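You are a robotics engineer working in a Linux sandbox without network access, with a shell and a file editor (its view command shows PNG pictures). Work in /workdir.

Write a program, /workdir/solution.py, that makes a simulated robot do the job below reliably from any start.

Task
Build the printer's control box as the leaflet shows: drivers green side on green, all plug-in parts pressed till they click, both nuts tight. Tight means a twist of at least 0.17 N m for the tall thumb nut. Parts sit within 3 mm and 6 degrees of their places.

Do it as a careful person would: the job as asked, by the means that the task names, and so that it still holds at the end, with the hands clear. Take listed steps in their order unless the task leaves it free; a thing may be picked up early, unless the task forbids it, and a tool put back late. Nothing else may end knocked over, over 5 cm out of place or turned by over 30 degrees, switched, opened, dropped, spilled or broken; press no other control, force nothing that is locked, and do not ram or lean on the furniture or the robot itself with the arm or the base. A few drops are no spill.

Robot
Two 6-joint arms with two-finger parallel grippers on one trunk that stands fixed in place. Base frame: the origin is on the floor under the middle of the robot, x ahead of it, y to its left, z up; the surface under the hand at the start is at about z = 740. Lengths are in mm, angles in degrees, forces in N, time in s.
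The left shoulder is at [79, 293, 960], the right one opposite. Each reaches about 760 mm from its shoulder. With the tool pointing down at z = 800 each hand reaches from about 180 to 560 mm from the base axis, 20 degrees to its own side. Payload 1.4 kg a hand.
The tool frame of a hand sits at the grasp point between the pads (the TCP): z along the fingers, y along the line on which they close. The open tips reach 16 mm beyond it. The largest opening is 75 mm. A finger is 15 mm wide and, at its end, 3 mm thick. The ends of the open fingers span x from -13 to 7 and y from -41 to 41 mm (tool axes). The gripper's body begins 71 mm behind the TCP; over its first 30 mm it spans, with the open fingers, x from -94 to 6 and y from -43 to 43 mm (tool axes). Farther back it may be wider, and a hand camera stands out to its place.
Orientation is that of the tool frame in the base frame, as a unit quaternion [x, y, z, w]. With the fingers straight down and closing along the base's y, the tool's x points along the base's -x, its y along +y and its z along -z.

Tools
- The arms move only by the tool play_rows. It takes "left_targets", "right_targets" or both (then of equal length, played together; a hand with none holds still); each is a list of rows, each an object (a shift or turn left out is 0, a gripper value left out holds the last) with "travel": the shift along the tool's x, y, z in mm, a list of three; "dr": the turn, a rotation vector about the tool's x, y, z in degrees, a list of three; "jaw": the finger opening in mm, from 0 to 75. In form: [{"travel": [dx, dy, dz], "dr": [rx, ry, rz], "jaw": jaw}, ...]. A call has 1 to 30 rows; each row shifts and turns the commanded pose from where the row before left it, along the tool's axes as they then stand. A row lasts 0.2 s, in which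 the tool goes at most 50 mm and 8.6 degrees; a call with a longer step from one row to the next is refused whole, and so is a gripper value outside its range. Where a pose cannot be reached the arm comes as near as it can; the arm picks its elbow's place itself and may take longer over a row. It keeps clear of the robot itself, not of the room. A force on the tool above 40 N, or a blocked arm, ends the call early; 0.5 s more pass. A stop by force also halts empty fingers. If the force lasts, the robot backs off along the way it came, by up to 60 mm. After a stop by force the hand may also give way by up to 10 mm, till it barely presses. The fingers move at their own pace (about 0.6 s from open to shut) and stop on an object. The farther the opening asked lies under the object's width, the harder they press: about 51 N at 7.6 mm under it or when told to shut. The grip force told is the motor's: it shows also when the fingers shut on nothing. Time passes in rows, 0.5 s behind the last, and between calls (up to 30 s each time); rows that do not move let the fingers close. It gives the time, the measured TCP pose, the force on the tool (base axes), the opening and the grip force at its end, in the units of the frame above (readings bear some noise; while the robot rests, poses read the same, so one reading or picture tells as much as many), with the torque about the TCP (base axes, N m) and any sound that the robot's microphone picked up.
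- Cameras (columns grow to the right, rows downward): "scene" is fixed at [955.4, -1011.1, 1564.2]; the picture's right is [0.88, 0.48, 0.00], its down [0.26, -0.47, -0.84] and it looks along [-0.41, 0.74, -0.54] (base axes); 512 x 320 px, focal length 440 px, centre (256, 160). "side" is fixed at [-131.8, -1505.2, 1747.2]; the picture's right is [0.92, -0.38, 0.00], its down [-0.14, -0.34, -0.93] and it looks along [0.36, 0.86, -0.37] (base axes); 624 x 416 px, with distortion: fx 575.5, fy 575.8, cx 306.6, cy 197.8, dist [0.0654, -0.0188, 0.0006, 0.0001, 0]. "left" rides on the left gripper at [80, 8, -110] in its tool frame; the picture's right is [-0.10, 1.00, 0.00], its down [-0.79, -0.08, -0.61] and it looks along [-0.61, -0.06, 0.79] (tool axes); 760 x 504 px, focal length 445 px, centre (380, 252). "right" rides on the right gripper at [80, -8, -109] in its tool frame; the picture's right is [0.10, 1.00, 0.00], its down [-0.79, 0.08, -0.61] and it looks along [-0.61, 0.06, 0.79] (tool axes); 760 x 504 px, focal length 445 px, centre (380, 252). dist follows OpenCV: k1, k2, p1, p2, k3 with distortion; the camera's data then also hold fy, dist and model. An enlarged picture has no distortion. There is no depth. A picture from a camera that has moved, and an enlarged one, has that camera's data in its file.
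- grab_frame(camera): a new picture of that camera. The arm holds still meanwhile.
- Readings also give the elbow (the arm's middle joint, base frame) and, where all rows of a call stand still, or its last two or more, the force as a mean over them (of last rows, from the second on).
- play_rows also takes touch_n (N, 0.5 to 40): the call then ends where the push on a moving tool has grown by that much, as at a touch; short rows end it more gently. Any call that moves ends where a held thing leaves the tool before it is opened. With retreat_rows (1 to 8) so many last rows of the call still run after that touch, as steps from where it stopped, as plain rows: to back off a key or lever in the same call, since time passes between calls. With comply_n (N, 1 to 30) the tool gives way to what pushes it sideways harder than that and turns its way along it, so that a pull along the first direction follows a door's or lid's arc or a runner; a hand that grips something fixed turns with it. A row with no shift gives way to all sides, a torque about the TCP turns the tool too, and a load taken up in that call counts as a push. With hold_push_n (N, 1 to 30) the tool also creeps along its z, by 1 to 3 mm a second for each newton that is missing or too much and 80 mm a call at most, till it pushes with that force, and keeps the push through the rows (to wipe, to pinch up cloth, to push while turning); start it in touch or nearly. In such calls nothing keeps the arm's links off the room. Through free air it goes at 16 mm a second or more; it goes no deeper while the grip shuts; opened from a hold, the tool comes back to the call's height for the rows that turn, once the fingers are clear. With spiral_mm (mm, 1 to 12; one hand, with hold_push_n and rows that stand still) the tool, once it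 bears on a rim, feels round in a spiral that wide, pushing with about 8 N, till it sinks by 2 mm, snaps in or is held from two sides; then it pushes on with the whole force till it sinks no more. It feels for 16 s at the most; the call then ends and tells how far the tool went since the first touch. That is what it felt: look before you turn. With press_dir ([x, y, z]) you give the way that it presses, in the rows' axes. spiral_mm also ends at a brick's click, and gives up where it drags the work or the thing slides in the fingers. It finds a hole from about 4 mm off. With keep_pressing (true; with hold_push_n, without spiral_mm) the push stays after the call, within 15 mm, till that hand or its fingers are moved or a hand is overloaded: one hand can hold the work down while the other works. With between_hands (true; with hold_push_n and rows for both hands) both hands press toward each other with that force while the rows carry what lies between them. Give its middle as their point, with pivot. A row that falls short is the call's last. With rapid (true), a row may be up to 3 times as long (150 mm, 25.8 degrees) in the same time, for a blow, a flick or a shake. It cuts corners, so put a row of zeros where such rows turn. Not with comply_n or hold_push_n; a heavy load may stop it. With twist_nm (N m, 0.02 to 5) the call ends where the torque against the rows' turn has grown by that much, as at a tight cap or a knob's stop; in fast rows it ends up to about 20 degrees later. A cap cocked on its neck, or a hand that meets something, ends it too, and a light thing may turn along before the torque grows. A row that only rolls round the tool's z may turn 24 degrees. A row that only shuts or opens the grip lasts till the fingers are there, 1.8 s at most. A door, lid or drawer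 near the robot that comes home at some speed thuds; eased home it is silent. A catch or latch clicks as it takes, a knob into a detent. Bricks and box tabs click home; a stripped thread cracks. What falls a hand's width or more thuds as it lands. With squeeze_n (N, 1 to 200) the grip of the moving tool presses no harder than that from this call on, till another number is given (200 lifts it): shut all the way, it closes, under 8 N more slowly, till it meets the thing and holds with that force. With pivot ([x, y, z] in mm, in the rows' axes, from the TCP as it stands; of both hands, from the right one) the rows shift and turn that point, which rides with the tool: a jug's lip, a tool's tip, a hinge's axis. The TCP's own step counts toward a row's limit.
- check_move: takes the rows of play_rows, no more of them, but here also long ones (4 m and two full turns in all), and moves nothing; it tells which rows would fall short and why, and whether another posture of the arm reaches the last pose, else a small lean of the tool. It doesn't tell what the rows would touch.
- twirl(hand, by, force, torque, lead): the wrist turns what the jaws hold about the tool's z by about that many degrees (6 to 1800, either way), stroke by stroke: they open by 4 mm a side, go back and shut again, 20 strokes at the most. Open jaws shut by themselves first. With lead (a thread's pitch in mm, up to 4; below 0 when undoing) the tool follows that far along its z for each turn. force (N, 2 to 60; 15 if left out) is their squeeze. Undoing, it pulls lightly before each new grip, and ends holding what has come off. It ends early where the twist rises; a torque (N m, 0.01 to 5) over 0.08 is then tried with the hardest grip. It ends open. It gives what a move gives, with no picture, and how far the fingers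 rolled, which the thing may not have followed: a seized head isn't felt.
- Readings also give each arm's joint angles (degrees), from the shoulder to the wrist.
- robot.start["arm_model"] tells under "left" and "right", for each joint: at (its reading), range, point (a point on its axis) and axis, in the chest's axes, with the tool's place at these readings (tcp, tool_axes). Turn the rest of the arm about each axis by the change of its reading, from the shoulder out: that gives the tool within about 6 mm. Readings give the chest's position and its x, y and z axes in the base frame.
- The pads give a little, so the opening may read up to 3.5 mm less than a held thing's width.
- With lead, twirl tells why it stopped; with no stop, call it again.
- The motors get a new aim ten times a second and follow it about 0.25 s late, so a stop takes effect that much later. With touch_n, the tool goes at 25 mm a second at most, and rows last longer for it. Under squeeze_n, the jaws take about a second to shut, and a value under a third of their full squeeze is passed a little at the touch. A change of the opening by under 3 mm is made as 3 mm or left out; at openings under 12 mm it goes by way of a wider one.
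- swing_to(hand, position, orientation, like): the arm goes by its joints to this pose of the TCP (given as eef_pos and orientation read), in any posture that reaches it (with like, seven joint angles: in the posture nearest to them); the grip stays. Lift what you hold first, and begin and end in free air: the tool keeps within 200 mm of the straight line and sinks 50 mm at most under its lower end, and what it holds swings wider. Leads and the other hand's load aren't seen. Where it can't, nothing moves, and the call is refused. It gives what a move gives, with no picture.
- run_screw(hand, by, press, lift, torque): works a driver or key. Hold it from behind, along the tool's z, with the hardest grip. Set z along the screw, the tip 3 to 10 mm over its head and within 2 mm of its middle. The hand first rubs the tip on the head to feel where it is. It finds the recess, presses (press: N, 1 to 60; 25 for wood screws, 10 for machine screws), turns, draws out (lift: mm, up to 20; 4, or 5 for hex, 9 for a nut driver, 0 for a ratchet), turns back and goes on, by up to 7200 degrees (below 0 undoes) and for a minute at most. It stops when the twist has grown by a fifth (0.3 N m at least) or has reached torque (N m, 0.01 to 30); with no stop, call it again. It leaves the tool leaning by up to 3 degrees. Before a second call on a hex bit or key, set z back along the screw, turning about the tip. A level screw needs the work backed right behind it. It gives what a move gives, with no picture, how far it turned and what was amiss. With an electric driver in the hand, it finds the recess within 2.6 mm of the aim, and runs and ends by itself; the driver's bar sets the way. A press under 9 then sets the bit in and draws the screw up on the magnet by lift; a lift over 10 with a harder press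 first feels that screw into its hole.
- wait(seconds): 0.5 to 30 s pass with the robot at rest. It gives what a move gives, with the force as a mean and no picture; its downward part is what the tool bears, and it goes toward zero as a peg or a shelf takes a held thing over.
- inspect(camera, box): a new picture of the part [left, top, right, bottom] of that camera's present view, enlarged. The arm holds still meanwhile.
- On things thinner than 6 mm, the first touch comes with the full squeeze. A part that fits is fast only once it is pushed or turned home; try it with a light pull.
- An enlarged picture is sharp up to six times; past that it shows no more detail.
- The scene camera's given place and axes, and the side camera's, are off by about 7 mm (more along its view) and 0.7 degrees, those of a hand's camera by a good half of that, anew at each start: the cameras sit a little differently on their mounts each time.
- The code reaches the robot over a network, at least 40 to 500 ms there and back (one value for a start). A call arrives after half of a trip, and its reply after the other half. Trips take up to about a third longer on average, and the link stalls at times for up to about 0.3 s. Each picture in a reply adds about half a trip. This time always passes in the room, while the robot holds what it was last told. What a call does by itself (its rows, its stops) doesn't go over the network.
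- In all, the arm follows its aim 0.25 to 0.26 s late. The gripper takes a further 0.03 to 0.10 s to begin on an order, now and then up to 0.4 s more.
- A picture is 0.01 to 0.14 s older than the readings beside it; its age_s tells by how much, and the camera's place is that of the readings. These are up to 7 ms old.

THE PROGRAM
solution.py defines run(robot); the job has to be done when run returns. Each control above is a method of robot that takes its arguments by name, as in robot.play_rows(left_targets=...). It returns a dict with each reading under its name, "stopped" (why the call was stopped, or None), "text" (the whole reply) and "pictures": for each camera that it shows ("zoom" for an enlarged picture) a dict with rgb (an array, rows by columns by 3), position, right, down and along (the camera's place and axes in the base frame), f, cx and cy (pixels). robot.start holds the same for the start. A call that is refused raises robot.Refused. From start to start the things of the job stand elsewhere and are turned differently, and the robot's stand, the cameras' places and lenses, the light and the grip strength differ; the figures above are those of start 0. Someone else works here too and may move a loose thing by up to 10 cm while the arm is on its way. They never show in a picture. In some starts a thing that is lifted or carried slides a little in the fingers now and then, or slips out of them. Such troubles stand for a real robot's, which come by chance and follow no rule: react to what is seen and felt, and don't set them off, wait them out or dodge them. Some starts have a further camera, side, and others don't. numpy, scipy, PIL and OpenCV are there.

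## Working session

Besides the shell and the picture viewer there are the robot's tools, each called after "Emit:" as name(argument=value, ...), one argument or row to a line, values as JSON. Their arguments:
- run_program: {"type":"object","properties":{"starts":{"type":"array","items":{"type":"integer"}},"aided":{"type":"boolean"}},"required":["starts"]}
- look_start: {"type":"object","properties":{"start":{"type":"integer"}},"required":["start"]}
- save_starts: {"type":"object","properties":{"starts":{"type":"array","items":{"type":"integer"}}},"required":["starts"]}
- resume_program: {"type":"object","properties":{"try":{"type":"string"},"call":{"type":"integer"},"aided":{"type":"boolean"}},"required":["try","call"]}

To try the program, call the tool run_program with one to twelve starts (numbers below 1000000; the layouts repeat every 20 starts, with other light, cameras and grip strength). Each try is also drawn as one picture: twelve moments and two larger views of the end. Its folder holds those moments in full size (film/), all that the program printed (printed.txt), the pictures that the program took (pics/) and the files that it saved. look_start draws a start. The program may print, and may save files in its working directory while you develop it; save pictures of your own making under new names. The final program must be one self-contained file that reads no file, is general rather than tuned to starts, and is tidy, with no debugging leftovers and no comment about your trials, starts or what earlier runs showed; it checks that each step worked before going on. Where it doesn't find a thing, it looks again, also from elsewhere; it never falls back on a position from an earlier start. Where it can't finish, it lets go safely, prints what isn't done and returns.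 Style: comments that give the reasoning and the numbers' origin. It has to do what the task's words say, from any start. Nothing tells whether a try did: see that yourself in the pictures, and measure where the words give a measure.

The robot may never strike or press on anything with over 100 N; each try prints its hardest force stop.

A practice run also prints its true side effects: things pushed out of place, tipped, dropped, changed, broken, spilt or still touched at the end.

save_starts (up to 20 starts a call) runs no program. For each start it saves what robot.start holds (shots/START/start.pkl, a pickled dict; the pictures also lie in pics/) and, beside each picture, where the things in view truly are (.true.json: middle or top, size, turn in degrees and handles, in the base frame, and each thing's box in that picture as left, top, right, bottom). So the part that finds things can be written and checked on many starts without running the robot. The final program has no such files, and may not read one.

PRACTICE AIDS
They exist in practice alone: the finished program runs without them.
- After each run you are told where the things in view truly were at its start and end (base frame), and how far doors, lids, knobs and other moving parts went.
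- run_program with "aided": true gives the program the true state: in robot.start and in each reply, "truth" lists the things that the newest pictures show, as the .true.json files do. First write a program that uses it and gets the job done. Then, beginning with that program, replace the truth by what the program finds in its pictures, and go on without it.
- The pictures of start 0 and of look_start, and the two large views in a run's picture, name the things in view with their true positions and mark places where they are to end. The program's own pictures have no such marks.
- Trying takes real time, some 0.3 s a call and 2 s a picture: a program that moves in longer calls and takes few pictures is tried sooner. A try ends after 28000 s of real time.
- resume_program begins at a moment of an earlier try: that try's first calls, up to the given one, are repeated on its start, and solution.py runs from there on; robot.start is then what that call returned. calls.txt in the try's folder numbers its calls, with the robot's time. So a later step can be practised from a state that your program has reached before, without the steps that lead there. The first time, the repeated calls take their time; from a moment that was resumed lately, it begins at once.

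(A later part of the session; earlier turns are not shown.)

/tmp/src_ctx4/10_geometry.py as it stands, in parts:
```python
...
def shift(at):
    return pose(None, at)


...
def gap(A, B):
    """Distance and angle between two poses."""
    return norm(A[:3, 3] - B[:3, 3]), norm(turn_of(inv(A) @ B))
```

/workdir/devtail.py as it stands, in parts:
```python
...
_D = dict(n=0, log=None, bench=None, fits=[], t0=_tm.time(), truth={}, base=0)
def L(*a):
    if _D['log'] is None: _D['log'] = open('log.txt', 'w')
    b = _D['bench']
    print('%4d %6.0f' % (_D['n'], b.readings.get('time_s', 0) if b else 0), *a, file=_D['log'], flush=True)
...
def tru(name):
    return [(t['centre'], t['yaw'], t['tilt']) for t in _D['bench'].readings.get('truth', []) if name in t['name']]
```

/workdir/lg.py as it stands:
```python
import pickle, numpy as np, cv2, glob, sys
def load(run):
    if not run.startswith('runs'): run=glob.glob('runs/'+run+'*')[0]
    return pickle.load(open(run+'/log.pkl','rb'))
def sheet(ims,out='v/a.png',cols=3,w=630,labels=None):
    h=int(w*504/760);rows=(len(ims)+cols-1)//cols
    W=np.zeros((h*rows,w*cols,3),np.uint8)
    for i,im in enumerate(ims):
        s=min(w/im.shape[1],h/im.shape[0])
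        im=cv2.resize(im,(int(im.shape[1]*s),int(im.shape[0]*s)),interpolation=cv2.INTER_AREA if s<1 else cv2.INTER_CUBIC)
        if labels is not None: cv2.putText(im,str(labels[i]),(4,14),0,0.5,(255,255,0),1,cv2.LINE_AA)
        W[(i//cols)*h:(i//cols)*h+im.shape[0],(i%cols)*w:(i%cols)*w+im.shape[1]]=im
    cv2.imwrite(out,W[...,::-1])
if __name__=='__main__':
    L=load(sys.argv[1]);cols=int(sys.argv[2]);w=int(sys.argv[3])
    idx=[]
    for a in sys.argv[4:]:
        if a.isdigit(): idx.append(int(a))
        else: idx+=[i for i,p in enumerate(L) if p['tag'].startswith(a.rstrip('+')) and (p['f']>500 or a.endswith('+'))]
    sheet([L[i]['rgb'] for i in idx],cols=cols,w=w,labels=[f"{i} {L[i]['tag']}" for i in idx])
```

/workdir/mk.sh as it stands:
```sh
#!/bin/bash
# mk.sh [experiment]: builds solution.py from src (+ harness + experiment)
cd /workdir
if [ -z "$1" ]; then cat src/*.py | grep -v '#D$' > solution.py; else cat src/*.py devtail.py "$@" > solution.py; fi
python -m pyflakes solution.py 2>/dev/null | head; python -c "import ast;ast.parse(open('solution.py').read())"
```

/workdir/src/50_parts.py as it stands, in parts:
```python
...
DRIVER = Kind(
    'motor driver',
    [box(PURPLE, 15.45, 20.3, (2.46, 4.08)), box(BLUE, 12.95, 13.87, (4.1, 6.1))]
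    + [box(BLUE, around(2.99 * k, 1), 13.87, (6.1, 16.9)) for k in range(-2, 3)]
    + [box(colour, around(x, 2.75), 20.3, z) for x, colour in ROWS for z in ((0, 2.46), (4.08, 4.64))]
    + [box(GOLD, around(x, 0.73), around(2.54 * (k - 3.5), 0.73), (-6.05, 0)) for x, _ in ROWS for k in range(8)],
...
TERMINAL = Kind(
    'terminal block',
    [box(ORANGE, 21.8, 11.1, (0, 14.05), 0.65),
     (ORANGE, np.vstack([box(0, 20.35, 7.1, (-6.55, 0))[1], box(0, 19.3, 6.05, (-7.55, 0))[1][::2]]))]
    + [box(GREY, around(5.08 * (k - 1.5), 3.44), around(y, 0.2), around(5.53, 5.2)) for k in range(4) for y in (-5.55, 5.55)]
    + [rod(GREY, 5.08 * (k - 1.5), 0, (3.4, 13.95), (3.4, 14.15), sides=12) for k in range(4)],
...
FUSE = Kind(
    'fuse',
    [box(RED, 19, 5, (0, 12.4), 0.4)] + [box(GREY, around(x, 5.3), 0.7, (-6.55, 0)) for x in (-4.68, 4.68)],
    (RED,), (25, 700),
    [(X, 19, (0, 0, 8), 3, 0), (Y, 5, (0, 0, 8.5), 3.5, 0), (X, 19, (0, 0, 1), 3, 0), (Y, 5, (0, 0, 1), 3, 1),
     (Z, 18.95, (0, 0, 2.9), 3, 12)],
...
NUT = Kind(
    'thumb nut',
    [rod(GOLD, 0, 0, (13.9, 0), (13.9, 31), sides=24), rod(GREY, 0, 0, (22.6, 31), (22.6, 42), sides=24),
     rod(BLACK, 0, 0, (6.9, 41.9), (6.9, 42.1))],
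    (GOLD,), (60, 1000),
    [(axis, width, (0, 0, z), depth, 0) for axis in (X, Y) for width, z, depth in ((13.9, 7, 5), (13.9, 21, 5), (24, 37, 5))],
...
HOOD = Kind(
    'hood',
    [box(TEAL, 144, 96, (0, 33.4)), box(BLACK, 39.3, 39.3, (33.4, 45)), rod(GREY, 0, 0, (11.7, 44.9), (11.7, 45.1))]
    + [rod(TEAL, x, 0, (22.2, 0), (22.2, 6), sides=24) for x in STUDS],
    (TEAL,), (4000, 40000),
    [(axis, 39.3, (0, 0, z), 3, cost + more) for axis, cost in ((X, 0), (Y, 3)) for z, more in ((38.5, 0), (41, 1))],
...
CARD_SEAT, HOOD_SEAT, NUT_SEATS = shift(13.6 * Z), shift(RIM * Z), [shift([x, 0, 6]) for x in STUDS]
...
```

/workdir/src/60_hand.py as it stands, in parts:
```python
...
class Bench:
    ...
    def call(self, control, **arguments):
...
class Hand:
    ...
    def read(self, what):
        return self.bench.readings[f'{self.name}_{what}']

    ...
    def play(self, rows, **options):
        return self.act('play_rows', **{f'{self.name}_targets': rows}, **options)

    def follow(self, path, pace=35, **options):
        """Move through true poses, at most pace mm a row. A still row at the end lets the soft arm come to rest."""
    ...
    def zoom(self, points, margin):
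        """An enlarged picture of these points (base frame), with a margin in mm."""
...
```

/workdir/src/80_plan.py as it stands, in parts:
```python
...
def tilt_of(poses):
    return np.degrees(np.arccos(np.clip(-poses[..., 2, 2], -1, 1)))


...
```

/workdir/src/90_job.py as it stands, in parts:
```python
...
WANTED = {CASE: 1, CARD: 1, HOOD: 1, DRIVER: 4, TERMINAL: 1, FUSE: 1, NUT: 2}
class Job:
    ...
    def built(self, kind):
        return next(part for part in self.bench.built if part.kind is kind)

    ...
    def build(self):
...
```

```bash
cd /workdir && cat src/90_job.py devtail.py ex/j1.py ex/r.py
```

```text
# ---------------------------------------------------------------------------
# The job
# ---------------------------------------------------------------------------

WANTED = {CASE: 1, CARD: 1, HOOD: 1, DRIVER: 4, TERMINAL: 1, FUSE: 1, NUT: 2}


class Job:
    TRIES = 14

    def __init__(self, robot):
        self.bench, self.done = Bench(robot), 0

    def known(self, kind):
        """The parts of a kind that have been found; if none is loose, look for more first."""
        bench = self.bench
        if all(part in bench.built for part in bench.parts if part.kind is kind):
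            survey(bench, {kind: sum(part.kind is kind for part in bench.parts) + 1})
        parts = [part for part in bench.parts if part.kind is kind and part not in bench.built]
        if not parts:
            raise Trouble(f'no {kind.name} is to be found')
        return parts

    def built(self, kind):
        return next(part for part in self.bench.built if part.kind is kind)

    def find_again(self, part):
        """Search for a lost part, first near where it was. The box is told by its uppermost large part."""
        bench = self.bench
        if part in bench.built:
            part.lost = False
            part = [other for other in bench.built if not other.kind.small][-1]
            part.lost = True
        count = sum(other.kind is part.kind and not other.lost for other in bench.parts)
        if survey(bench, {part.kind: count + 1}, near=part.middle):
            raise Trouble(f'the {part.kind.name} is not to be found again')
        found = bench.parts.pop()
        twin = min(part.kind.twins, key=lambda twin: gap(found.T @ twin, part.T)[1])
        if max(gap(found.T @ twin, part.T)) > 20:
            part.failed = []
        bench.move(part, found.T @ twin)
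        part.lost, part.votes = False, found.votes

    def put_aside(self, hand):
        """Set the load down on the freest ground that this hand reaches, and let go."""
        bench, part = self.bench, hand.load
        places = CELLS[(CELLS[:, 0] > 370) & (CELLS[:, 0] < bench.ground[:, 0].max() - 60) & (np.abs(CELLS[:, 1]) < 330)]
        taken = np.vstack([carry(other.T, other.kind.bulk.points) for other in bench.parts if other is not part])
        free = np.minimum(norm(places[:, None, :2] - taken[:, :2], axis=2).min(1), part.kind.shape.radius + 60)
        turns = ATTITUDES[tilt_of(ATTITUDES) < 25]
        poses = stack(np.tile(turns, (len(places), 1, 1)), np.repeat(places + 40 * Z, len(turns), axis=0))
        tipped = tilt_of(poses @ inv(hand.hold.T) @ flip(X)) * (not part.kind.small)
        T = poses[(reach_cost(hand, poses) + tilt_of(poses) / 5 + tipped - np.repeat(free, len(turns))).argmin()]
        hand.other.withdraw()
        hand.travel(shift((TABLE + 35 - carry(T, hand.extent)[:, 2].min()) * Z) @ T)
        push(hand, 3, rows=25)
        part.lost = True
        release(hand)

    def recover(self):
        """After trouble, make sure of what the hands hold and of where the parts are."""
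        for hand in self.bench.hands:
            if hand.load and hand.opening < 0.8:
                hand.load.lost, hand.load = True, None
            if hand.load:
                lift(hand)
                try:
                    check_load(hand)
                except Trouble:
                    self.put_aside(hand)
        for part in [part for part in self.bench.parts if part.lost]:
            if part.lost:
                self.find_again(part)

    def attempt(self, step, *arguments):
        for tries in range(self.TRIES):
            try:
                if tries or any(part.lost for part in self.bench.parts):
                    self.recover()
                return step(*arguments)
            except Trouble as trouble:
                print(f'Trouble: {trouble}')
                L('TROUBLE', trouble)  #D
        raise Trouble(f'gave up after {self.TRIES} tries')

    def stage_case(self):
        """The hands can point straight down only near the robot. Pull the case there by an ear, if need be."""
        bench = self.bench
        bench.built = bench.built or self.known(CASE)
        case, loads = self.built(CASE), [(self.known(CARD)[0], CARD_SEAT), (self.known(HOOD)[0], HOOD_SEAT)]
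        for moves in range(3):
            options = case_options(bench, case, loads)
            move, work, hand, i, goal = min(options, key=lambda option: option[0] * (1 + 2 * moves) + option[1])
            L('stage', options[0][1], move, work, hand and hand.name, goal[:3, 3], heading(goal[:3, 0]))  #D
            if hand is None:
                return
            hand.other.withdraw()
            take(hand, case, Grasp(pick_options(hand, case)[1][i], CASE.grasps[i].width))
            start, held = case.T, inv(case.T) @ hand.T
            goal = shift((start - goal)[2, 3] * Z) @ goal
            n = int(max(gap(start, goal)[0] / 12, gap(start, goal)[1] / 4)) + 1
            way = [blend(start, goal, (k + 1) / n) for k in range(n)]
            try:
                hand.follow([T @ held for T in way], pace=20)
                hand.settle(goal @ held, 4, tries=1)
                hand.play([{}] * 5, comply_n=1)
            finally:
                # Whatever lay close to the way may have been pushed along.
                for part in bench.parts:
                    part.lost |= min(CASE.bulk.clearance(carry(inv(T), part.corners)).min() for T in way) < 15
                case.lost = True
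                let_go(hand, 50)
            self.recover()

    def rehearse(self, hand, base, T):
        """A large part will hide the case. So measure that now, with the empty hand just over pose T."""
        hand.other.withdraw()
        hand.travel(shift(40 * Z) @ T)
        hand.set_jaws(75)
        inner = self.bench.built[1:2]
        if not all(hand.measure(part, 14, (8, 3)) for part in inner or [base]):
            base.lost = True
            raise Trouble(f'the {base.kind.name} is not where it was')
        hand.measure(base, 3, (2, 1))

    def pick_best(self, kind, base, seat):
        """Pick the part, hand and grasp that lead to the seat most easily."""
        bench, options = self.bench, []
        for part in self.known(kind):
            to_go = costs_to_go(bench, part, base.T @ seat)
            for hand in bench.hands:
                costs, poses = pick_options(hand, part)
                i = (costs + to_go[hand]).argmin()
                options.append((costs[i] + to_go[hand][i], hand, part, Grasp(poses[i], kind.grasps[i].width)))
        cost, hand, part, grasp = min(options, key=lambda option: option[0])
        if not np.isfinite(cost):
            part.lost = True
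            raise Trouble(f'no way shows to take the {kind.name}')
        L('pick', kind.name, '%.1f' % cost, hand.name, part.middle, desc(grasp))  #D
        if not kind.small:
            twin = finish_options(hand, part, [grasp], base.T @ seat)[1][0]
            self.rehearse(hand, base, base.T @ seat @ twin @ grasp.T)
        pick(hand, part, grasp)
        return hand

    def fetch(self, kind, base, seat):
        """Get a part into a hand, held so that it can be set in. Returns the hand, and the seat as the part fits it."""
        bench = self.bench
        hand = next((hand for hand in bench.hands if hand.load), None) or self.pick_best(kind, base, seat)
        part = hand.load
        for _ in range(5):
            costs, twins = finish_options(hand, part, [hand.hold], base.T @ seat)
            onward = np.full(1, np.inf)
            if kind.small:
                onward = pass_costs([hand.hold], kind.grasps)[0] + costs_to_go(bench, part, base.T @ seat)[hand.other]
                onward += [6 * sum(map(grasp.likeness, part.failed)) for grasp in kind.grasps]
            L('holding', desc(hand.hold), 'finish %.1f onward %.1f' % (costs[0], onward.min()))  #D
            if np.isfinite(costs[0]) and costs[0] <= onward.min():
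                return hand, seat @ twins[0]
            poses, options = meeting_poses(hand), [(np.inf, None, None)]
            for i in np.argsort(onward)[:min(16, np.isfinite(onward).sum())]:
                cost, T = meeting(hand, poses, inv(hand.hold.T) @ kind.grasps[i].T)
                options.append((onward[i] + cost, kind.grasps[i], T))
            cost, grasp, T = min(options, key=lambda option: option[0])
            if grasp is None:
                break
            L('pass %.1f' % cost, desc(grasp), T[:3, 3], T[:3, 2] * 100)  #D
            hand_over(hand, grasp, T)
            hand = hand.other
        self.put_aside(hand)
        raise Trouble(f'the {kind.name} could not be turned in the hands')

    def install(self, kind, base_kind, seat):
        bench, base = self.bench, self.built(base_kind)
        hand, seat = self.fetch(kind, base, seat)
        checkpoint(self, 'holding ' + kind.name)  #D
        part, bench.heard = hand.load, ''
        insert(hand, base, seat)
        checkpoint(self, 'inserted ' + kind.name)  #D
        if kind is NUT:
            screw_on(hand)
        elif kind.small:
            press_home(hand)
        release(hand)
        if not sits(hand, part, base, seat) and not kind.small:
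            part.lost = True
            raise Trouble(f'the {kind.name} does not sit in its place')
        part.T = base.T @ seat
        bench.built.append(part)

    def build(self):
        if not self.bench.built:  #D
            self.attempt(calibrate_on_card, self.bench)
            self.attempt(survey, self.bench, WANTED)
            checkpoint(self, 'surveyed')  #D
            self.attempt(self.stage_case)
            checkpoint(self, 'staged')  #D
        for step in STEPS[self.done:]:
            self.attempt(self.install, *step)
            self.done += 1
            checkpoint(self, 'done %d' % self.done)  #D


# ======================= development harness (never part of the final program) =======================
import pickle as _pk, time as _tm, os as _os, sys as _sys, traceback as _tb
np.set_printoptions(precision=1, suppress=True, linewidth=200)
_D = dict(n=0, log=None, bench=None, fits=[], t0=_tm.time(), truth={}, base=0)
def L(*a):
    if _D['log'] is None: _D['log'] = open('log.txt', 'w')
    b = _D['bench']
    print('%4d %6.0f' % (_D['n'], b.readings.get('time_s', 0) if b else 0), *a, file=_D['log'], flush=True)
KINDS = {k.name: k for k in (DRIVER, TERMINAL, FUSE, NUT, CARD, HOOD, CASE)}
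_TN = {'motor driver': 'motor driver', 'terminal block': 'terminal block', 'fuse': 'flat fuse', 'thumb nut': 'tall thumb nut', 'card': 'controller card', 'hood': 'fan hood', 'case': 'controller case'}
_call0 = Bench.call
def _call(self, control, **a):
    _D['bench'] = self; _D['n'] += 1
    r = _call0(self, control, **a)
    if r.get('truth') and control in ('grab_frame', 'inspect'): _D['truth'] = r['truth']
    if control in ('grab_frame', 'inspect'): _D['k'] = _D.get('k', -1) + 1
    else:
        ex = [l for l in r['text'].split('\n') if l and not l.startswith(('time_s', 'left_', 'right_', 'chest', 'left joints', 'right joints', 'truth', 'head pan'))]
        h = a.get('hand') or ('left' if 'left_targets' in a else 'right')
        rows = a.get(h + '_targets', [])
        L('   .', control if control != 'play_rows' else '', h[0], len(rows), 'd', np.sum([x.get('travel', [0, 0, 0]) for x in rows] + [[0, 0, 0]], 0), [x['jaw'] for x in rows if 'jaw' in x] or '',
          {k: v for k, v in a.items() if 'targets' not in k and k != 'hand'} or '', 'at', np.array(r[h + '_eef_pos']), 'F', np.array(r[h + '_contact_force']), 'w', r[h + '_grip_width'], r['stopped'] or '', ' | '.join(ex)[:300])
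    return r
Bench.call = _call
_view0 = View.__init__
def _view(self, picture, white):
    _view0(self, picture, white); self.n = _D['n']; self.rgb = picture['rgb']; self.meta = dict(n=_D['n'], k=_D['k'], f=picture['f'], cx=picture['cx'], cy=picture['cy'], white=white)
View.__init__ = _view
def _sname(sh):
    for k in KINDS.values():
        if k.shape is sh: return k.name
    return ('fingers', round(2 * (np.abs(sh.corners[:, 1]).min() + .2)))
def _draw(tag, shape, F, view, blockers):
    im = view.rgb.copy()
    o = Outline(shape, F.T, view, blockers, 3000)
    for u in view.pixel(carry(F.T, o.points)): cv2.circle(im, (int((u[0] - .5) * 16), int((u[1] - .5) * 16)), 18, (255, 0, 255), -1, cv2.LINE_AA, 4)
    cv2.putText(im, '%d %s q%.2f a%.2f n%d' % (view.n, tag, F.quality, F.agreement, F.count), (5, 24), 0, .8, (255, 255, 0), 2, cv2.LINE_AA)
    _os.makedirs('fits', exist_ok=True); cv2.imwrite('fits/%04d_%s.jpg' % (view.n, tag.replace(' ', '_')), im[..., ::-1], [1, 85])
def _terr(kind, T):
    ts = [t for t in _D['truth'] if t['name'] == _TN[kind.name]]
    if not ts: return ''
    m = carry(T, kind.shape.middle); t = min(ts, key=lambda t: norm(m - t['centre']))
    return 'vs truth %s yaw %.0f/%.0f tilt %.0f/%.0f' % (m - t['centre'], heading(T[:3, 0]), t['yaw'], angle(T[:3, 2], Z), t['tilt'])
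def _keep(fn, rec):
    with open('fits.pkl', 'ab') as f: _pk.dump((fn, rec), f)
_track0, _rec0, _case0, _meas0, _ident0 = track, recognise, recognise_case, Hand.measure, identify
def track(shape, T, views, blockers, reach, doubt):
    F = _track0(shape, T, views, blockers, reach, doubt); _D['F'] = F
    _keep('track', dict(shape=_sname(shape), T=T, views=[v.meta for v in views], blockers=[(_sname(s), P) for s, P in blockers], reach=reach, doubt=doubt, out=F.T, q=F.quality, a=F.agreement))
    _draw(str(_sname(shape)), shape, F, views[0], blockers); return F
def recognise(kind, view, place, up, blockers):
    F = _rec0(kind, view, place, up, blockers); _D['F'] = F
    _keep('recognise', dict(shape=kind.name, views=[view.meta], place=place, up=up, blockers=[(_sname(s), P) for s, P in blockers], out=F.T, q=F.quality, a=F.agreement))
    _draw('new ' + kind.name, kind.shape, F, view, blockers); return F
def recognise_case(view, back, blockers):
    F = _case0(view, back, blockers); _D['F'] = F
    _keep('case', dict(shape='case', views=[view.meta], back=back, blockers=[(_sname(s), P) for s, P in blockers], out=F.T, q=F.quality, a=F.agreement))
    _draw('new case', CASE.shape, F, view, blockers); return F
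def _meas(self, part, *a, **k):
    T0 = part.T; ok = _meas0(self, part, *a, **k); F = _D['F']; P = self.eye @ F.T; m = part.kind.shape.middle
    L('measure', self.name[0], part.kind.name, 'OK' if ok else 'BAD', 'q%.2f a%.2f n%d' % (F.quality, F.agreement, F.count), 'moved(tool)', self.T[:3, :3].T @ (carry(P, m) - carry(T0, m)), self.T[:3, :3].T @ turn_of(P @ inv(T0)), _terr(part.kind, P), 'v%.2f' % part.votes if part.kind.handed else '')
    return ok
Hand.measure = _meas
def identify(hand, kind, place, *a, **k):
    p = _ident0(hand, kind, place, *a, **k); F = _D['F']; P = hand.eye @ F.T
    L('identify', hand.name[0], kind.name, 'OK' if p[0] else 'BAD', place, 'q%.2f a%.2f n%d' % (F.quality, F.agreement, F.count), 'low %.0f' % (carry(P, kind.bulk.corners)[:, 2].min() - TABLE), _terr(kind, P)); return p
_cal0 = calibrate
def calibrate(s):
    r = _cal0(s); L('calibrate', r, [(a.offsets, a.foot_shift) for a in dict.fromkeys(a for a, _, _ in s)]); return r
class _P(_pk.Pickler):
    def persistent_id(self, o):
        if isinstance(o, Kind): return ('kind', o.name)
        if o is _D['robot']: return ('robot', 0)
        if isinstance(o, type) and o.__name__ in ('Bench', 'Hand', 'Arm', 'Part', 'Grasp', 'Job'): return ('cls', o.__name__)
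def _plain(o, memo):
    if id(o) in memo: return ('ref', memo[id(o)])
    if isinstance(o, Kind): return ('kind', o.name)
    if o is _D['robot']: return ('robot',)
    if type(o).__name__ in ('Bench', 'Hand', 'Arm', 'Part', 'Grasp', 'Job'):
        memo[id(o)] = k = len(memo); return ('obj', k, type(o).__name__, {a: _plain(v, memo) for a, v in o.__dict__.items() if a != 'readings'})
    if isinstance(o, (list, tuple)): return ('list', isinstance(o, tuple), [_plain(v, memo) for v in o])
    if isinstance(o, dict): return ('dict', [(_plain(k, memo), _plain(v, memo)) for k, v in o.items()])
    return ('val', o)
def _rich(p, memo):
    t = p[0]
    if t == 'ref': return memo[p[1]]
    if t == 'kind': return KINDS[p[1]]
    if t == 'robot': return _D['robot']
    if t == 'obj':
        memo[p[1]] = o = object.__new__(globals()[p[2]])
        for a, v in p[3].items(): o.__dict__[a] = _rich(v, memo)
        return o
    if t == 'list': return (tuple if p[1] else list)(_rich(v, memo) for v in p[2])
    if t == 'dict': return {_rich(k, memo): _rich(v, memo) for k, v in p[1]}
    return p[1]
def checkpoint(o, tag=''):
    _os.makedirs('ck', exist_ok=True); b = _D['bench']
    _pk.dump((_D['n'], _plain(o, {}), {k: v for k, v in b.readings.items() if k not in ('pictures', 'truth')}), open('ck/%d.pkl' % _D['n'], 'wb')); L('== checkpoint', _D['n'], tag)
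def restore(path):
    n, p, r = _pk.load(open(path, 'rb')); o = _rich(p, {}); b = o if isinstance(o, Bench) else o.bench
    b.readings = dict(r); b.readings.update(_D['robot'].start if _D['robot'] else {}); _D['n'] = n; _D['bench'] = b; return o
_print0 = print
def desc(g): return 'w%.0f pad%s a%+.0f'%(g.width,carry(g.T,[1,0,12]),angle(g.T[:3,2],-Z)*np.sign(g.T[2,0]+1e-6))
def off(hand, base, seat):
    D = inv(base.T @ seat) @ hand.load.T; return 'off %s %s' % (D[:3, 3], turn_of(D))
def peek(cam, at, half=60, tag='peek'):
    """a zoom of the scene camera, for the record only"""
    p = _D['robot'].start['pictures'].get(cam) or _D.get('scene'); d = np.array(at) - p['position']
    u = np.array([d @ p['right'], d @ p['down']]) / (d @ p['along']) * p['f'] + [p['cx'], p['cy']]
    _D['bench'].call('inspect', camera=cam, box=[float(v) for v in (u[0] - half, u[1] - half * .625, u[0] + half, u[1] + half * .625)])
def tru(name):
    return [(t['centre'], t['yaw'], t['tilt']) for t in _D['bench'].readings.get('truth', []) if name in t['name']]
def screw_on(hand): raise KeyboardInterrupt
def run(robot):
    _D['robot']=robot
    job=Job(robot)
    try: job.build()
    except KeyboardInterrupt: pass
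    except Trouble as t: print('stopped',t)
    print('done',job.done,_D['n'],job.bench.readings['time_s'],round(_tm.time()-_D['t0']),round(_tm.process_time()))
def screw_on(hand): raise KeyboardInterrupt
def run(robot):
    _D['robot']=robot
    job=restore(CK)
    try: job.build()
    except KeyboardInterrupt: pass
    except Trouble as t: print('stopped',t)
    print('done',job.done,_D['n'],job.bench.readings['time_s'],round(_tm.time()-_D['t0']),round(_tm.process_time()))
```

```bash
cd /workdir && ls runs && ls runs/015* | head -30 && cat off.py ev.py sh.py ed.py && cat shots/0/*right.true.json 2>/dev/null | head -c 1500; ls shots/0 shots/0/pics
```

```text
002_start0
003_start0
004_start0
005_start19
005_start3
006_start19
007_start19
008_start15
008_start17
008_start19
008_start2
009_start0
009_start1
009_start12
009_start5
010_start0
010_start13
011_start13
012_start13
013_start13
014_start0
014_start13
015_start0
016_start0
calls.txt
ck
film
film.png
fits
fits.pkl
log.txt
pics
printed.txt
solution.py
"""Offline access to the fits that a run made."""
from dev import *
import json
KINDS = {k.name: k for k in (DRIVER, TERMINAL, FUSE, NUT, CARD, HOOD, CASE)}
def shape_of(n): return KINDS[n].shape if isinstance(n,str) else fingers(n[1])
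def records(run):
    run=glob.glob('/workdir/runs/'+run)[0];out=[]
    with open(run+'/fits.pkl','rb') as f:
        while True:
            try: fn,r=pickle.load(f)
            except EOFError: break
            r.update(fn=fn,run=run,n=r['views'][0]['n']);out.append(r)
    return out
_idx={}
def picture(run,m):
    if run not in _idx:
        _idx[run]=[(json.load(open(f)),f[:-5]+'.png') for f in sorted(glob.glob(run+'/pics/*.json'),key=lambda f:int(f.split('/')[-1].split('_')[0])) if 'true' not in f and '/000_' not in f]
    j,f=min((_idx[run][i] for i in (m['k'],m['k']+1,m['k']+2) if i<len(_idx[run])),key=lambda e:round(abs(e[0]['f']-m['f'])+abs(e[0]['cx']-m['cx'])+abs(e[0]['cy']-m['cy'])))
    m['eye']=camT(j)
    return dict(rgb=cv2.imread(f)[...,::-1].copy(),f=m['f'],cx=m['cx'],cy=m['cy'])
def views(r):
    vs=[]
    for m in r['views']:
        p=picture(r['run'],m);v=View(p,m['white']);v.rgb=p['rgb'];vs.append(v)
    return vs
def blockers(r): return [(shape_of(n),P) for n,P in r['blockers']]
def redo(r):
    vs=views(r);k=KINDS[r['shape']]
    if r['fn']=='track': F=track(k.shape,r['T'],vs,blockers(r),r['reach'],r['doubt'])
    elif r['fn']=='recognise': F=recognise(k,vs[0],r['place'],r['up'],blockers(r))
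    else: F=recognise_case(vs[0],r['back'],blockers(r))
    return F,vs
def show(r,F,vs,bl=None):
    im=np.uint8(np.clip(vs[0].levels[0],0,255));o=Outline(KINDS[r['shape']].shape,F.T,vs[0],blockers(r),3000)
    for u in vs[0].pixel(carry(F.T,o.points)): cv2.circle(im,(int((u[0]-.5)*16),int((u[1]-.5)*16)),18,(255,0,255),-1,cv2.LINE_AA,4)
    cv2.putText(im,'%d q%.2f a%.2f'%(r['n'],F.quality,F.agreement),(5,24),0,.8,(255,255,0),2,cv2.LINE_AA);return im
"""ev.py kind runs...: redo the wide fits of a kind and compare tilts with the truth in the log"""
import sys,re; sys.path.insert(0,'/workdir')
from off import *
kind=sys.argv[1];bad=0;n=0;qs=[]
for run in sys.argv[2:]:
  for d in sorted(glob.glob('runs/'+run)):
    run=d.split('/')[1];log={}
    for l in open(d+'/log.txt'):
        m=re.search(r'^ *(\d+) .*(measure|identify) . %s .*vs truth \[(.*?)\] yaw (\S+)/(\S+) tilt (\d+)/(\d+)'%kind,l)
        if m and norm(np.float64(m[3].split()))<25: log[int(m[1])]=(int(m[6]),int(m[7]))
    for r in records(run):
        if r['shape']==kind and r['n'] in log and (r['fn']=='recognise' or r['doubt'][1]>=8):
            F,vs=redo(r);e=r['views'][0]['eye'];a,t=log[r['n']];new=a+angle((e@F.T)[:3,2],Z)-angle((e@r['out'])[:3,2],Z);n+=1;qs.append((F.quality,F.agreement))
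            if max(abs(new-t),abs(a-t))>7: print(run,r['n'],r['fn'],'true %d old %d new %.0f'%(t,a,new),'q %.2f>%.2f a %.2f>%.2f'%(r['q'],F.quality,r['a'],F.agreement),'<<<' if abs(new-t)>7 else '')
            bad+=abs(new-t)>7
print(bad,'bad of',n,np.percentile(qs,[5,50],axis=0))
"""sh.py run cols width items...: items are call numbers (fit overlay if any, else the picture); pN = plain picture; a-b = range of fits"""
import sys,glob,cv2,numpy as np
from lg import sheet
run=glob.glob('/workdir/runs/'+sys.argv[1])[0];ims=[];lab=[]
def add(f,l=''): ims.append(cv2.imread(f)[...,::-1].copy());lab.append(l)
for a in sys.argv[4:]:
    if '-' in a:
        lo,hi=map(int,a.split('-'))
        for f in sorted(glob.glob(run+'/fits/*.jpg')):
            if lo<=int(f.split('/')[-1][:4])<=hi: add(f)
        continue
    n=int(a.lstrip('p'));fs=[] if a[0]=='p' else sorted(glob.glob(run+'/fits/%04d_*.jpg'%n))
    for f in fs: add(f)
    if not fs:
        for f in glob.glob(run+'/pics/%03d_*.png'%n)[:1]: add(f,n)
sheet(ims,'/workdir/v/a.png',int(sys.argv[2]),int(sys.argv[3]),lab)
def sub(f, old, new, n=1):
    import glob
    p=glob.glob('/workdir/src/%s*'%f)[0];s=open(p).read()
    assert s.count(old)>=1,('missing',old)
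    assert n!=1 or s.count(old)==1,('many',old)
    open(p,'w').write(s.replace(old,new))
def between(f, start, end, new):
    import glob
    p=glob.glob('/workdir/src/%s*'%f)[0];s=open(p).read()
    a=s.index(start);b=s.index(end,a+1) if end else len(s)
    open(p,'w').write(s[:a]+new+s[b:])
shots/0:
pics
start.pkl

shots/0/pics:
000_left.json
000_left.png
000_left.true.json
000_right.json
000_right.png
000_right.true.json
000_scene.json
000_scene.png
000_scene.true.json
000_side.json
000_side.png
000_side.true.json
```

View /workdir/start0/pics/000_left.png

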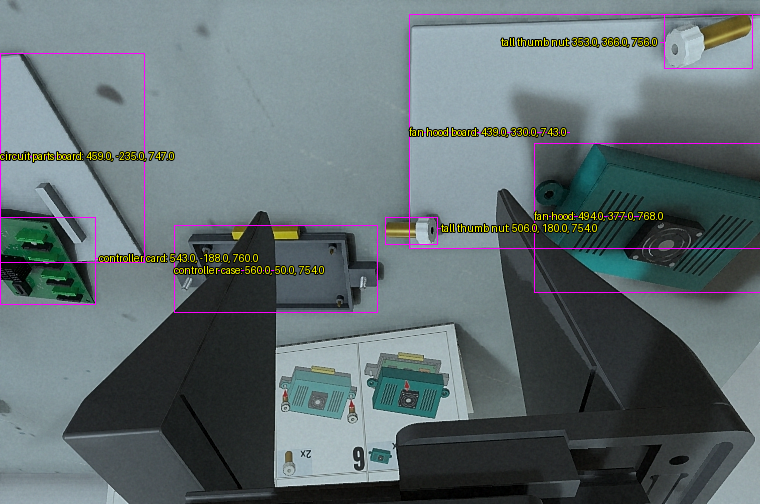

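```bash
cd /workdir && cat > ex/n1.py <<'EOF'
STEPS = STEPS[-3:]
def screw_on(hand):
    part, bench = hand.load, hand.bench
    base = [p for p in bench.built if p.kind is HOOD][0]
    def state(tag):
        hand.zoom(part.corners, 25)
        L(tag, 'q', hand.q, 'tcp in hood', (inv(base.T) @ hand.T)[:3, 3], 'tilt %.1f' % tilt_of(hand.T), 'Tq', np.array(hand.read('ft_torque')) * 100, tru('nut'), tru('hood')[:1], tru('case'))
    state('begin')
    sign = 1
    hand.play([{'dr': [0, 0, 6]}] * 7, hold_push_n=4)
    state('first')
    for k in range(8):
        r = bench.call('twirl', hand=hand.name, by=720, force=15, torque=0.25, lead=1)
        L(r['text'][-600:].replace('\n', ' | ') if 0 else '')
        state('twirl')
        if r['stopped'] or 'twist' in r['text'].split('truth')[0]: break
    hand.load = None
    hand.follow([hand.T @ shift(-50 * Z)], pace=12)
    part.T = base.T @ min(NUT_SEATS, key=lambda s: gap(base.T @ s, part.T)[0])
    raise Done
class Done(Exception): pass
def run(robot):
    _D['robot']=robot
    job=Job(robot)
    WANTED.pop(DRIVER); WANTED.pop(FUSE); WANTED.pop(TERMINAL)
    for _ in range(2):
        try: job.build()
        except Done:
            job.done += 1
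            n = min((p for p in job.bench.parts if p.kind is NUT and p not in job.bench.built), key=lambda p: norm(p.middle - job.built(HOOD).middle))
            job.bench.built.append(n)
        except Trouble as t: print('stopped',t); break
    print('done',job.done,_D['n'],job.bench.readings['time_s'],round(_tm.time()-_D['t0']),round(_tm.process_time()))
EOF
./mk.sh ex/n1.py
```

```text
(no output)
```

Emit:
run_program(
  starts=[0,5,12],
  aided=true,
)

```text
start 0: the program ran to its end; ended at 677 s after 402 calls; force stops 1, the hardest at 42 N; side effects: none; picture: runs/017_start0/film.png
truly, at the start (base frame, mm): controller case middle [560.0, 50.0, 754.0], turned -90.0 degrees; controller card middle [543.0, -188.0, 760.0], turned -13.0 degrees; fan hood middle [494.0, 377.0, 768.0], turned -105.0 degrees; motor driver middle [449.0, -290.0, 757.0], turned -75.0 degrees; motor driver middle [406.0, -347.0, 757.0], turned -7.0 degrees; motor driver middle [450.0, -318.0, 757.0], turned 61.0 degrees; motor driver middle [572.0, -282.0, 748.0], turned -150.0 degrees; flat fuse middle [362.0, -220.0, 749.0], turned -52.0 degrees; terminal block middle [401.0, -269.0, 757.0], turned -86.0 degrees; tall thumb nut middle [506.0, 180.0, 754.0], turned -73.0 degrees; tall thumb nut middle [353.0, 366.0, 756.0], turned 106.0 degrees; fan hood board middle [439.0, 330.0, 743.0], turned -90.0 degrees; circuit parts board middle [459.0, -235.0, 747.0], turned -86.0 degrees
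truly, at the end (base frame, mm): controller case middle [390.0, 48.0, 754.0], turned -89.0 degrees; controller card middle [543.0, -188.0, 760.0], turned -13.0 degrees; fan hood middle [394.0, 48.0, 776.0], turned -89.0 degrees; motor driver middle [449.0, -290.0, 757.0], turned -75.0 degrees; motor driver middle [406.0, -347.0, 757.0], turned -7.0 degrees; motor driver middle [450.0, -318.0, 757.0], turned 61.0 degrees; motor driver middle [572.0, -282.0, 748.0], turned -150.0 degrees; flat fuse middle [362.0, -220.0, 749.0], turned -52.0 degrees; terminal block middle [401.0, -269.0, 757.0], turned -86.0 degrees; tall thumb nut middle [364.0, -48.0, 750.0], turned -170.0 degrees; tall thumb nut middle [344.0, -416.0, 750.0], turned 114.0 degrees; circuit parts board middle [459.0, -235.0, 747.0], turned -86.0 degrees; fan hood board middle [436.0, 329.0, 743.0], turned -90.0 degrees; control box leaflet middle [780.0, 43.0, 873.0], turned -78.0 degrees
Trouble: the thumb nut does not find its place
Trouble: the thumb nut slipped in the right hand
Trouble: the thumb nut has slid in the right hand
Trouble: the thumb nut does not find its place
Trouble: the thumb nut does not find its place
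Trouble: the thumb nut has slid in the right hand
Trouble: the thumb nut does not find its place
Trouble: the thumb nut has slid in the right hand
Trouble: the thumb nut does not find its place
Trouble: the thumb nut does not find its place
Trouble: the thumb nut does not find its place
Trouble: the thumb nut slipped in the right hand
Trouble: the right hand missed the thumb nut
Trouble: the right hand was stopped: stopped in row 2 (right hand): the force on the tool passed its limit at 42 N (the readings are from after the stop); the commanded pose is now the measured one
stopped gave up after 14 tries
done 1 402 677.4 1251 168

start 5: the program ran to its end; ended at 1473 s after 664 calls; force stops 0; side effects: none; picture: runs/017_start5/film.png
truly, at the start (base frame, mm): controller case middle [574.0, 154.0, 754.0], turned -162.0 degrees; controller card middle [611.0, -59.0, 760.0], turned -29.0 degrees; fan hood middle [519.0, 481.0, 768.0], turned -105.0 degrees; motor driver middle [420.0, -262.0, 751.0], turned -148.0 degrees; motor driver middle [449.0, -199.0, 757.0], turned 161.0 degrees; motor driver middle [481.0, -263.0, 757.0], turned -149.0 degrees; motor driver middle [610.0, -204.0, 758.0], turned 104.0 degrees; flat fuse middle [422.0, -8.0, 749.0], turned 121.0 degrees; terminal block middle [489.0, -133.0, 751.0], turned -166.0 degrees; tall thumb nut middle [560.0, 311.0, 756.0], turned 28.0 degrees; tall thumb nut middle [427.0, 286.0, 752.0], turned -7.0 degrees; fan hood board middle [499.0, 433.0, 743.0], turned -87.0 degrees; circuit parts board middle [525.0, -128.0, 747.0], turned -87.0 degrees
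truly, at the end (base frame, mm): controller case middle [492.0, 125.0, 754.0], turned -64.0 degrees; controller card middle [611.0, -59.0, 760.0], turned -28.0 degrees; fan hood middle [496.0, 127.0, 776.0], turned -64.0 degrees; motor driver middle [420.0, -262.0, 751.0], turned -148.0 degrees; motor driver middle [450.0, -200.0, 757.0], turned 161.0 degrees; motor driver middle [482.0, -264.0, 757.0], turned -149.0 degrees; motor driver middle [611.0, -205.0, 758.0], turned 103.0 degrees; flat fuse middle [422.0, -10.0, 749.0], turned 121.0 degrees; terminal block middle [490.0, -134.0, 751.0], turned -166.0 degrees; tall thumb nut middle [458.0, 204.0, 781.0], turned -100.0 degrees; tall thumb nut middle [394.0, -79.0, 761.0], turned 106.0 degrees; circuit parts board middle [525.0, -129.0, 747.0], turned -87.0 degrees
Trouble: the hood does not sit in its place
Trouble: the hood does not sit in its place
Trouble: the thumb nut is not where it was
Trouble: the thumb nut is not where it was
Trouble: the thumb nut is not where it was
Trouble: the thumb nut is not where it was
Trouble: the thumb nut is not where it was
Trouble: the thumb nut is not where it was
Trouble: the thumb nut is not where it was
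Trouble: the thumb nut is not where it was
Trouble: the thumb nut is not where it was
Trouble: the thumb nut is not where it was
Trouble: the thumb nut is not where it was
Trouble: the thumb nut is not where it was
Trouble: the thumb nut does not find its place
Trouble: the thumb nut could not be turned in the hands
stopped gave up after 14 tries
done 2 664 1472.9 2523 204

start 12: the program ran to its end; ended at 626 s after 339 calls; force stops 0; side effects: control nut1 is still touched; picture: runs/017_start12/film.png
truly, at the start (base frame, mm): controller case middle [370.0, 44.0, 754.0], turned 140.0 degrees; controller card middle [399.0, -205.0, 759.0], turned 71.0 degrees; fan hood middle [240.0, 397.0, 768.0], turned 54.0 degrees; motor driver middle [259.0, -317.0, 754.0], turned -139.0 degrees; motor driver middle [205.0, -243.0, 750.0], turned -179.0 degrees; motor driver middle [348.0, -340.0, 758.0], turned 90.0 degrees; motor driver middle [293.0, -308.0, 755.0], turned -170.0 degrees; flat fuse middle [268.0, -372.0, 749.0], turned -128.0 degrees; terminal block middle [283.0, -260.0, 751.0], turned 130.0 degrees; tall thumb nut middle [363.0, 177.0, 754.0], turned -108.0 degrees; tall thumb nut middle [374.0, 273.0, 756.0], turned -167.0 degrees; circuit parts board middle [310.0, -230.0, 747.0], turned -90.0 degrees; fan hood board middle [314.0, 334.0, 743.0], turned -93.0 degrees; control box leaflet middle [651.0, 83.0, 873.0], turned -83.0 degrees
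truly, at the end (base frame, mm): controller case middle [370.0, 44.0, 754.0], turned 140.0 degrees; controller card middle [399.0, -205.0, 759.0], turned 71.0 degrees; fan hood middle [368.0, 41.0, 776.0], turned -40.0 degrees; motor driver middle [259.0, -317.0, 754.0], turned -139.0 degrees; motor driver middle [205.0, -243.0, 750.0], turned -179.0 degrees; motor driver middle [348.0, -340.0, 758.0], turned 90.0 degrees; motor driver middle [293.0, -308.0, 755.0], turned -170.0 degrees; flat fuse middle [268.0, -372.0, 749.0], turned -128.0 degrees; terminal block middle [283.0, -260.0, 751.0], turned 130.0 degrees; tall thumb nut middle [375.0, 180.0, 753.0], turned -83.0 degrees; tall thumb nut middle [386.0, 64.0, 898.0], turned 30.0 degrees; control box leaflet middle [651.0, 83.0, 873.0], turned -83.0 degrees; fan hood board middle [326.0, 338.0, 743.0], turned -92.0 degrees; circuit parts board middle [310.0, -230.0, 747.0], turned -90.0 degrees
Trouble: the thumb nut is not where it was
Trouble: the thumb nut is not where it was
Trouble: the thumb nut has slid in the right hand
Trouble: the thumb nut has slid in the right hand
Trouble: the thumb nut is not where it was
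Trouble: the thumb nut is not where it was
Trouble: the thumb nut is not where it was
Trouble: the thumb nut is not where it was
Trouble: the thumb nut is not where it was
Trouble: the thumb nut is not where it was
Trouble: the thumb nut has slid in the right hand
Trouble: the thumb nut is not where it was
Trouble: the thumb nut has slid in the right hand
Trouble: the thumb nut is not where it was
stopped gave up after 14 tries
done 1 339 625.6 1141 148
```

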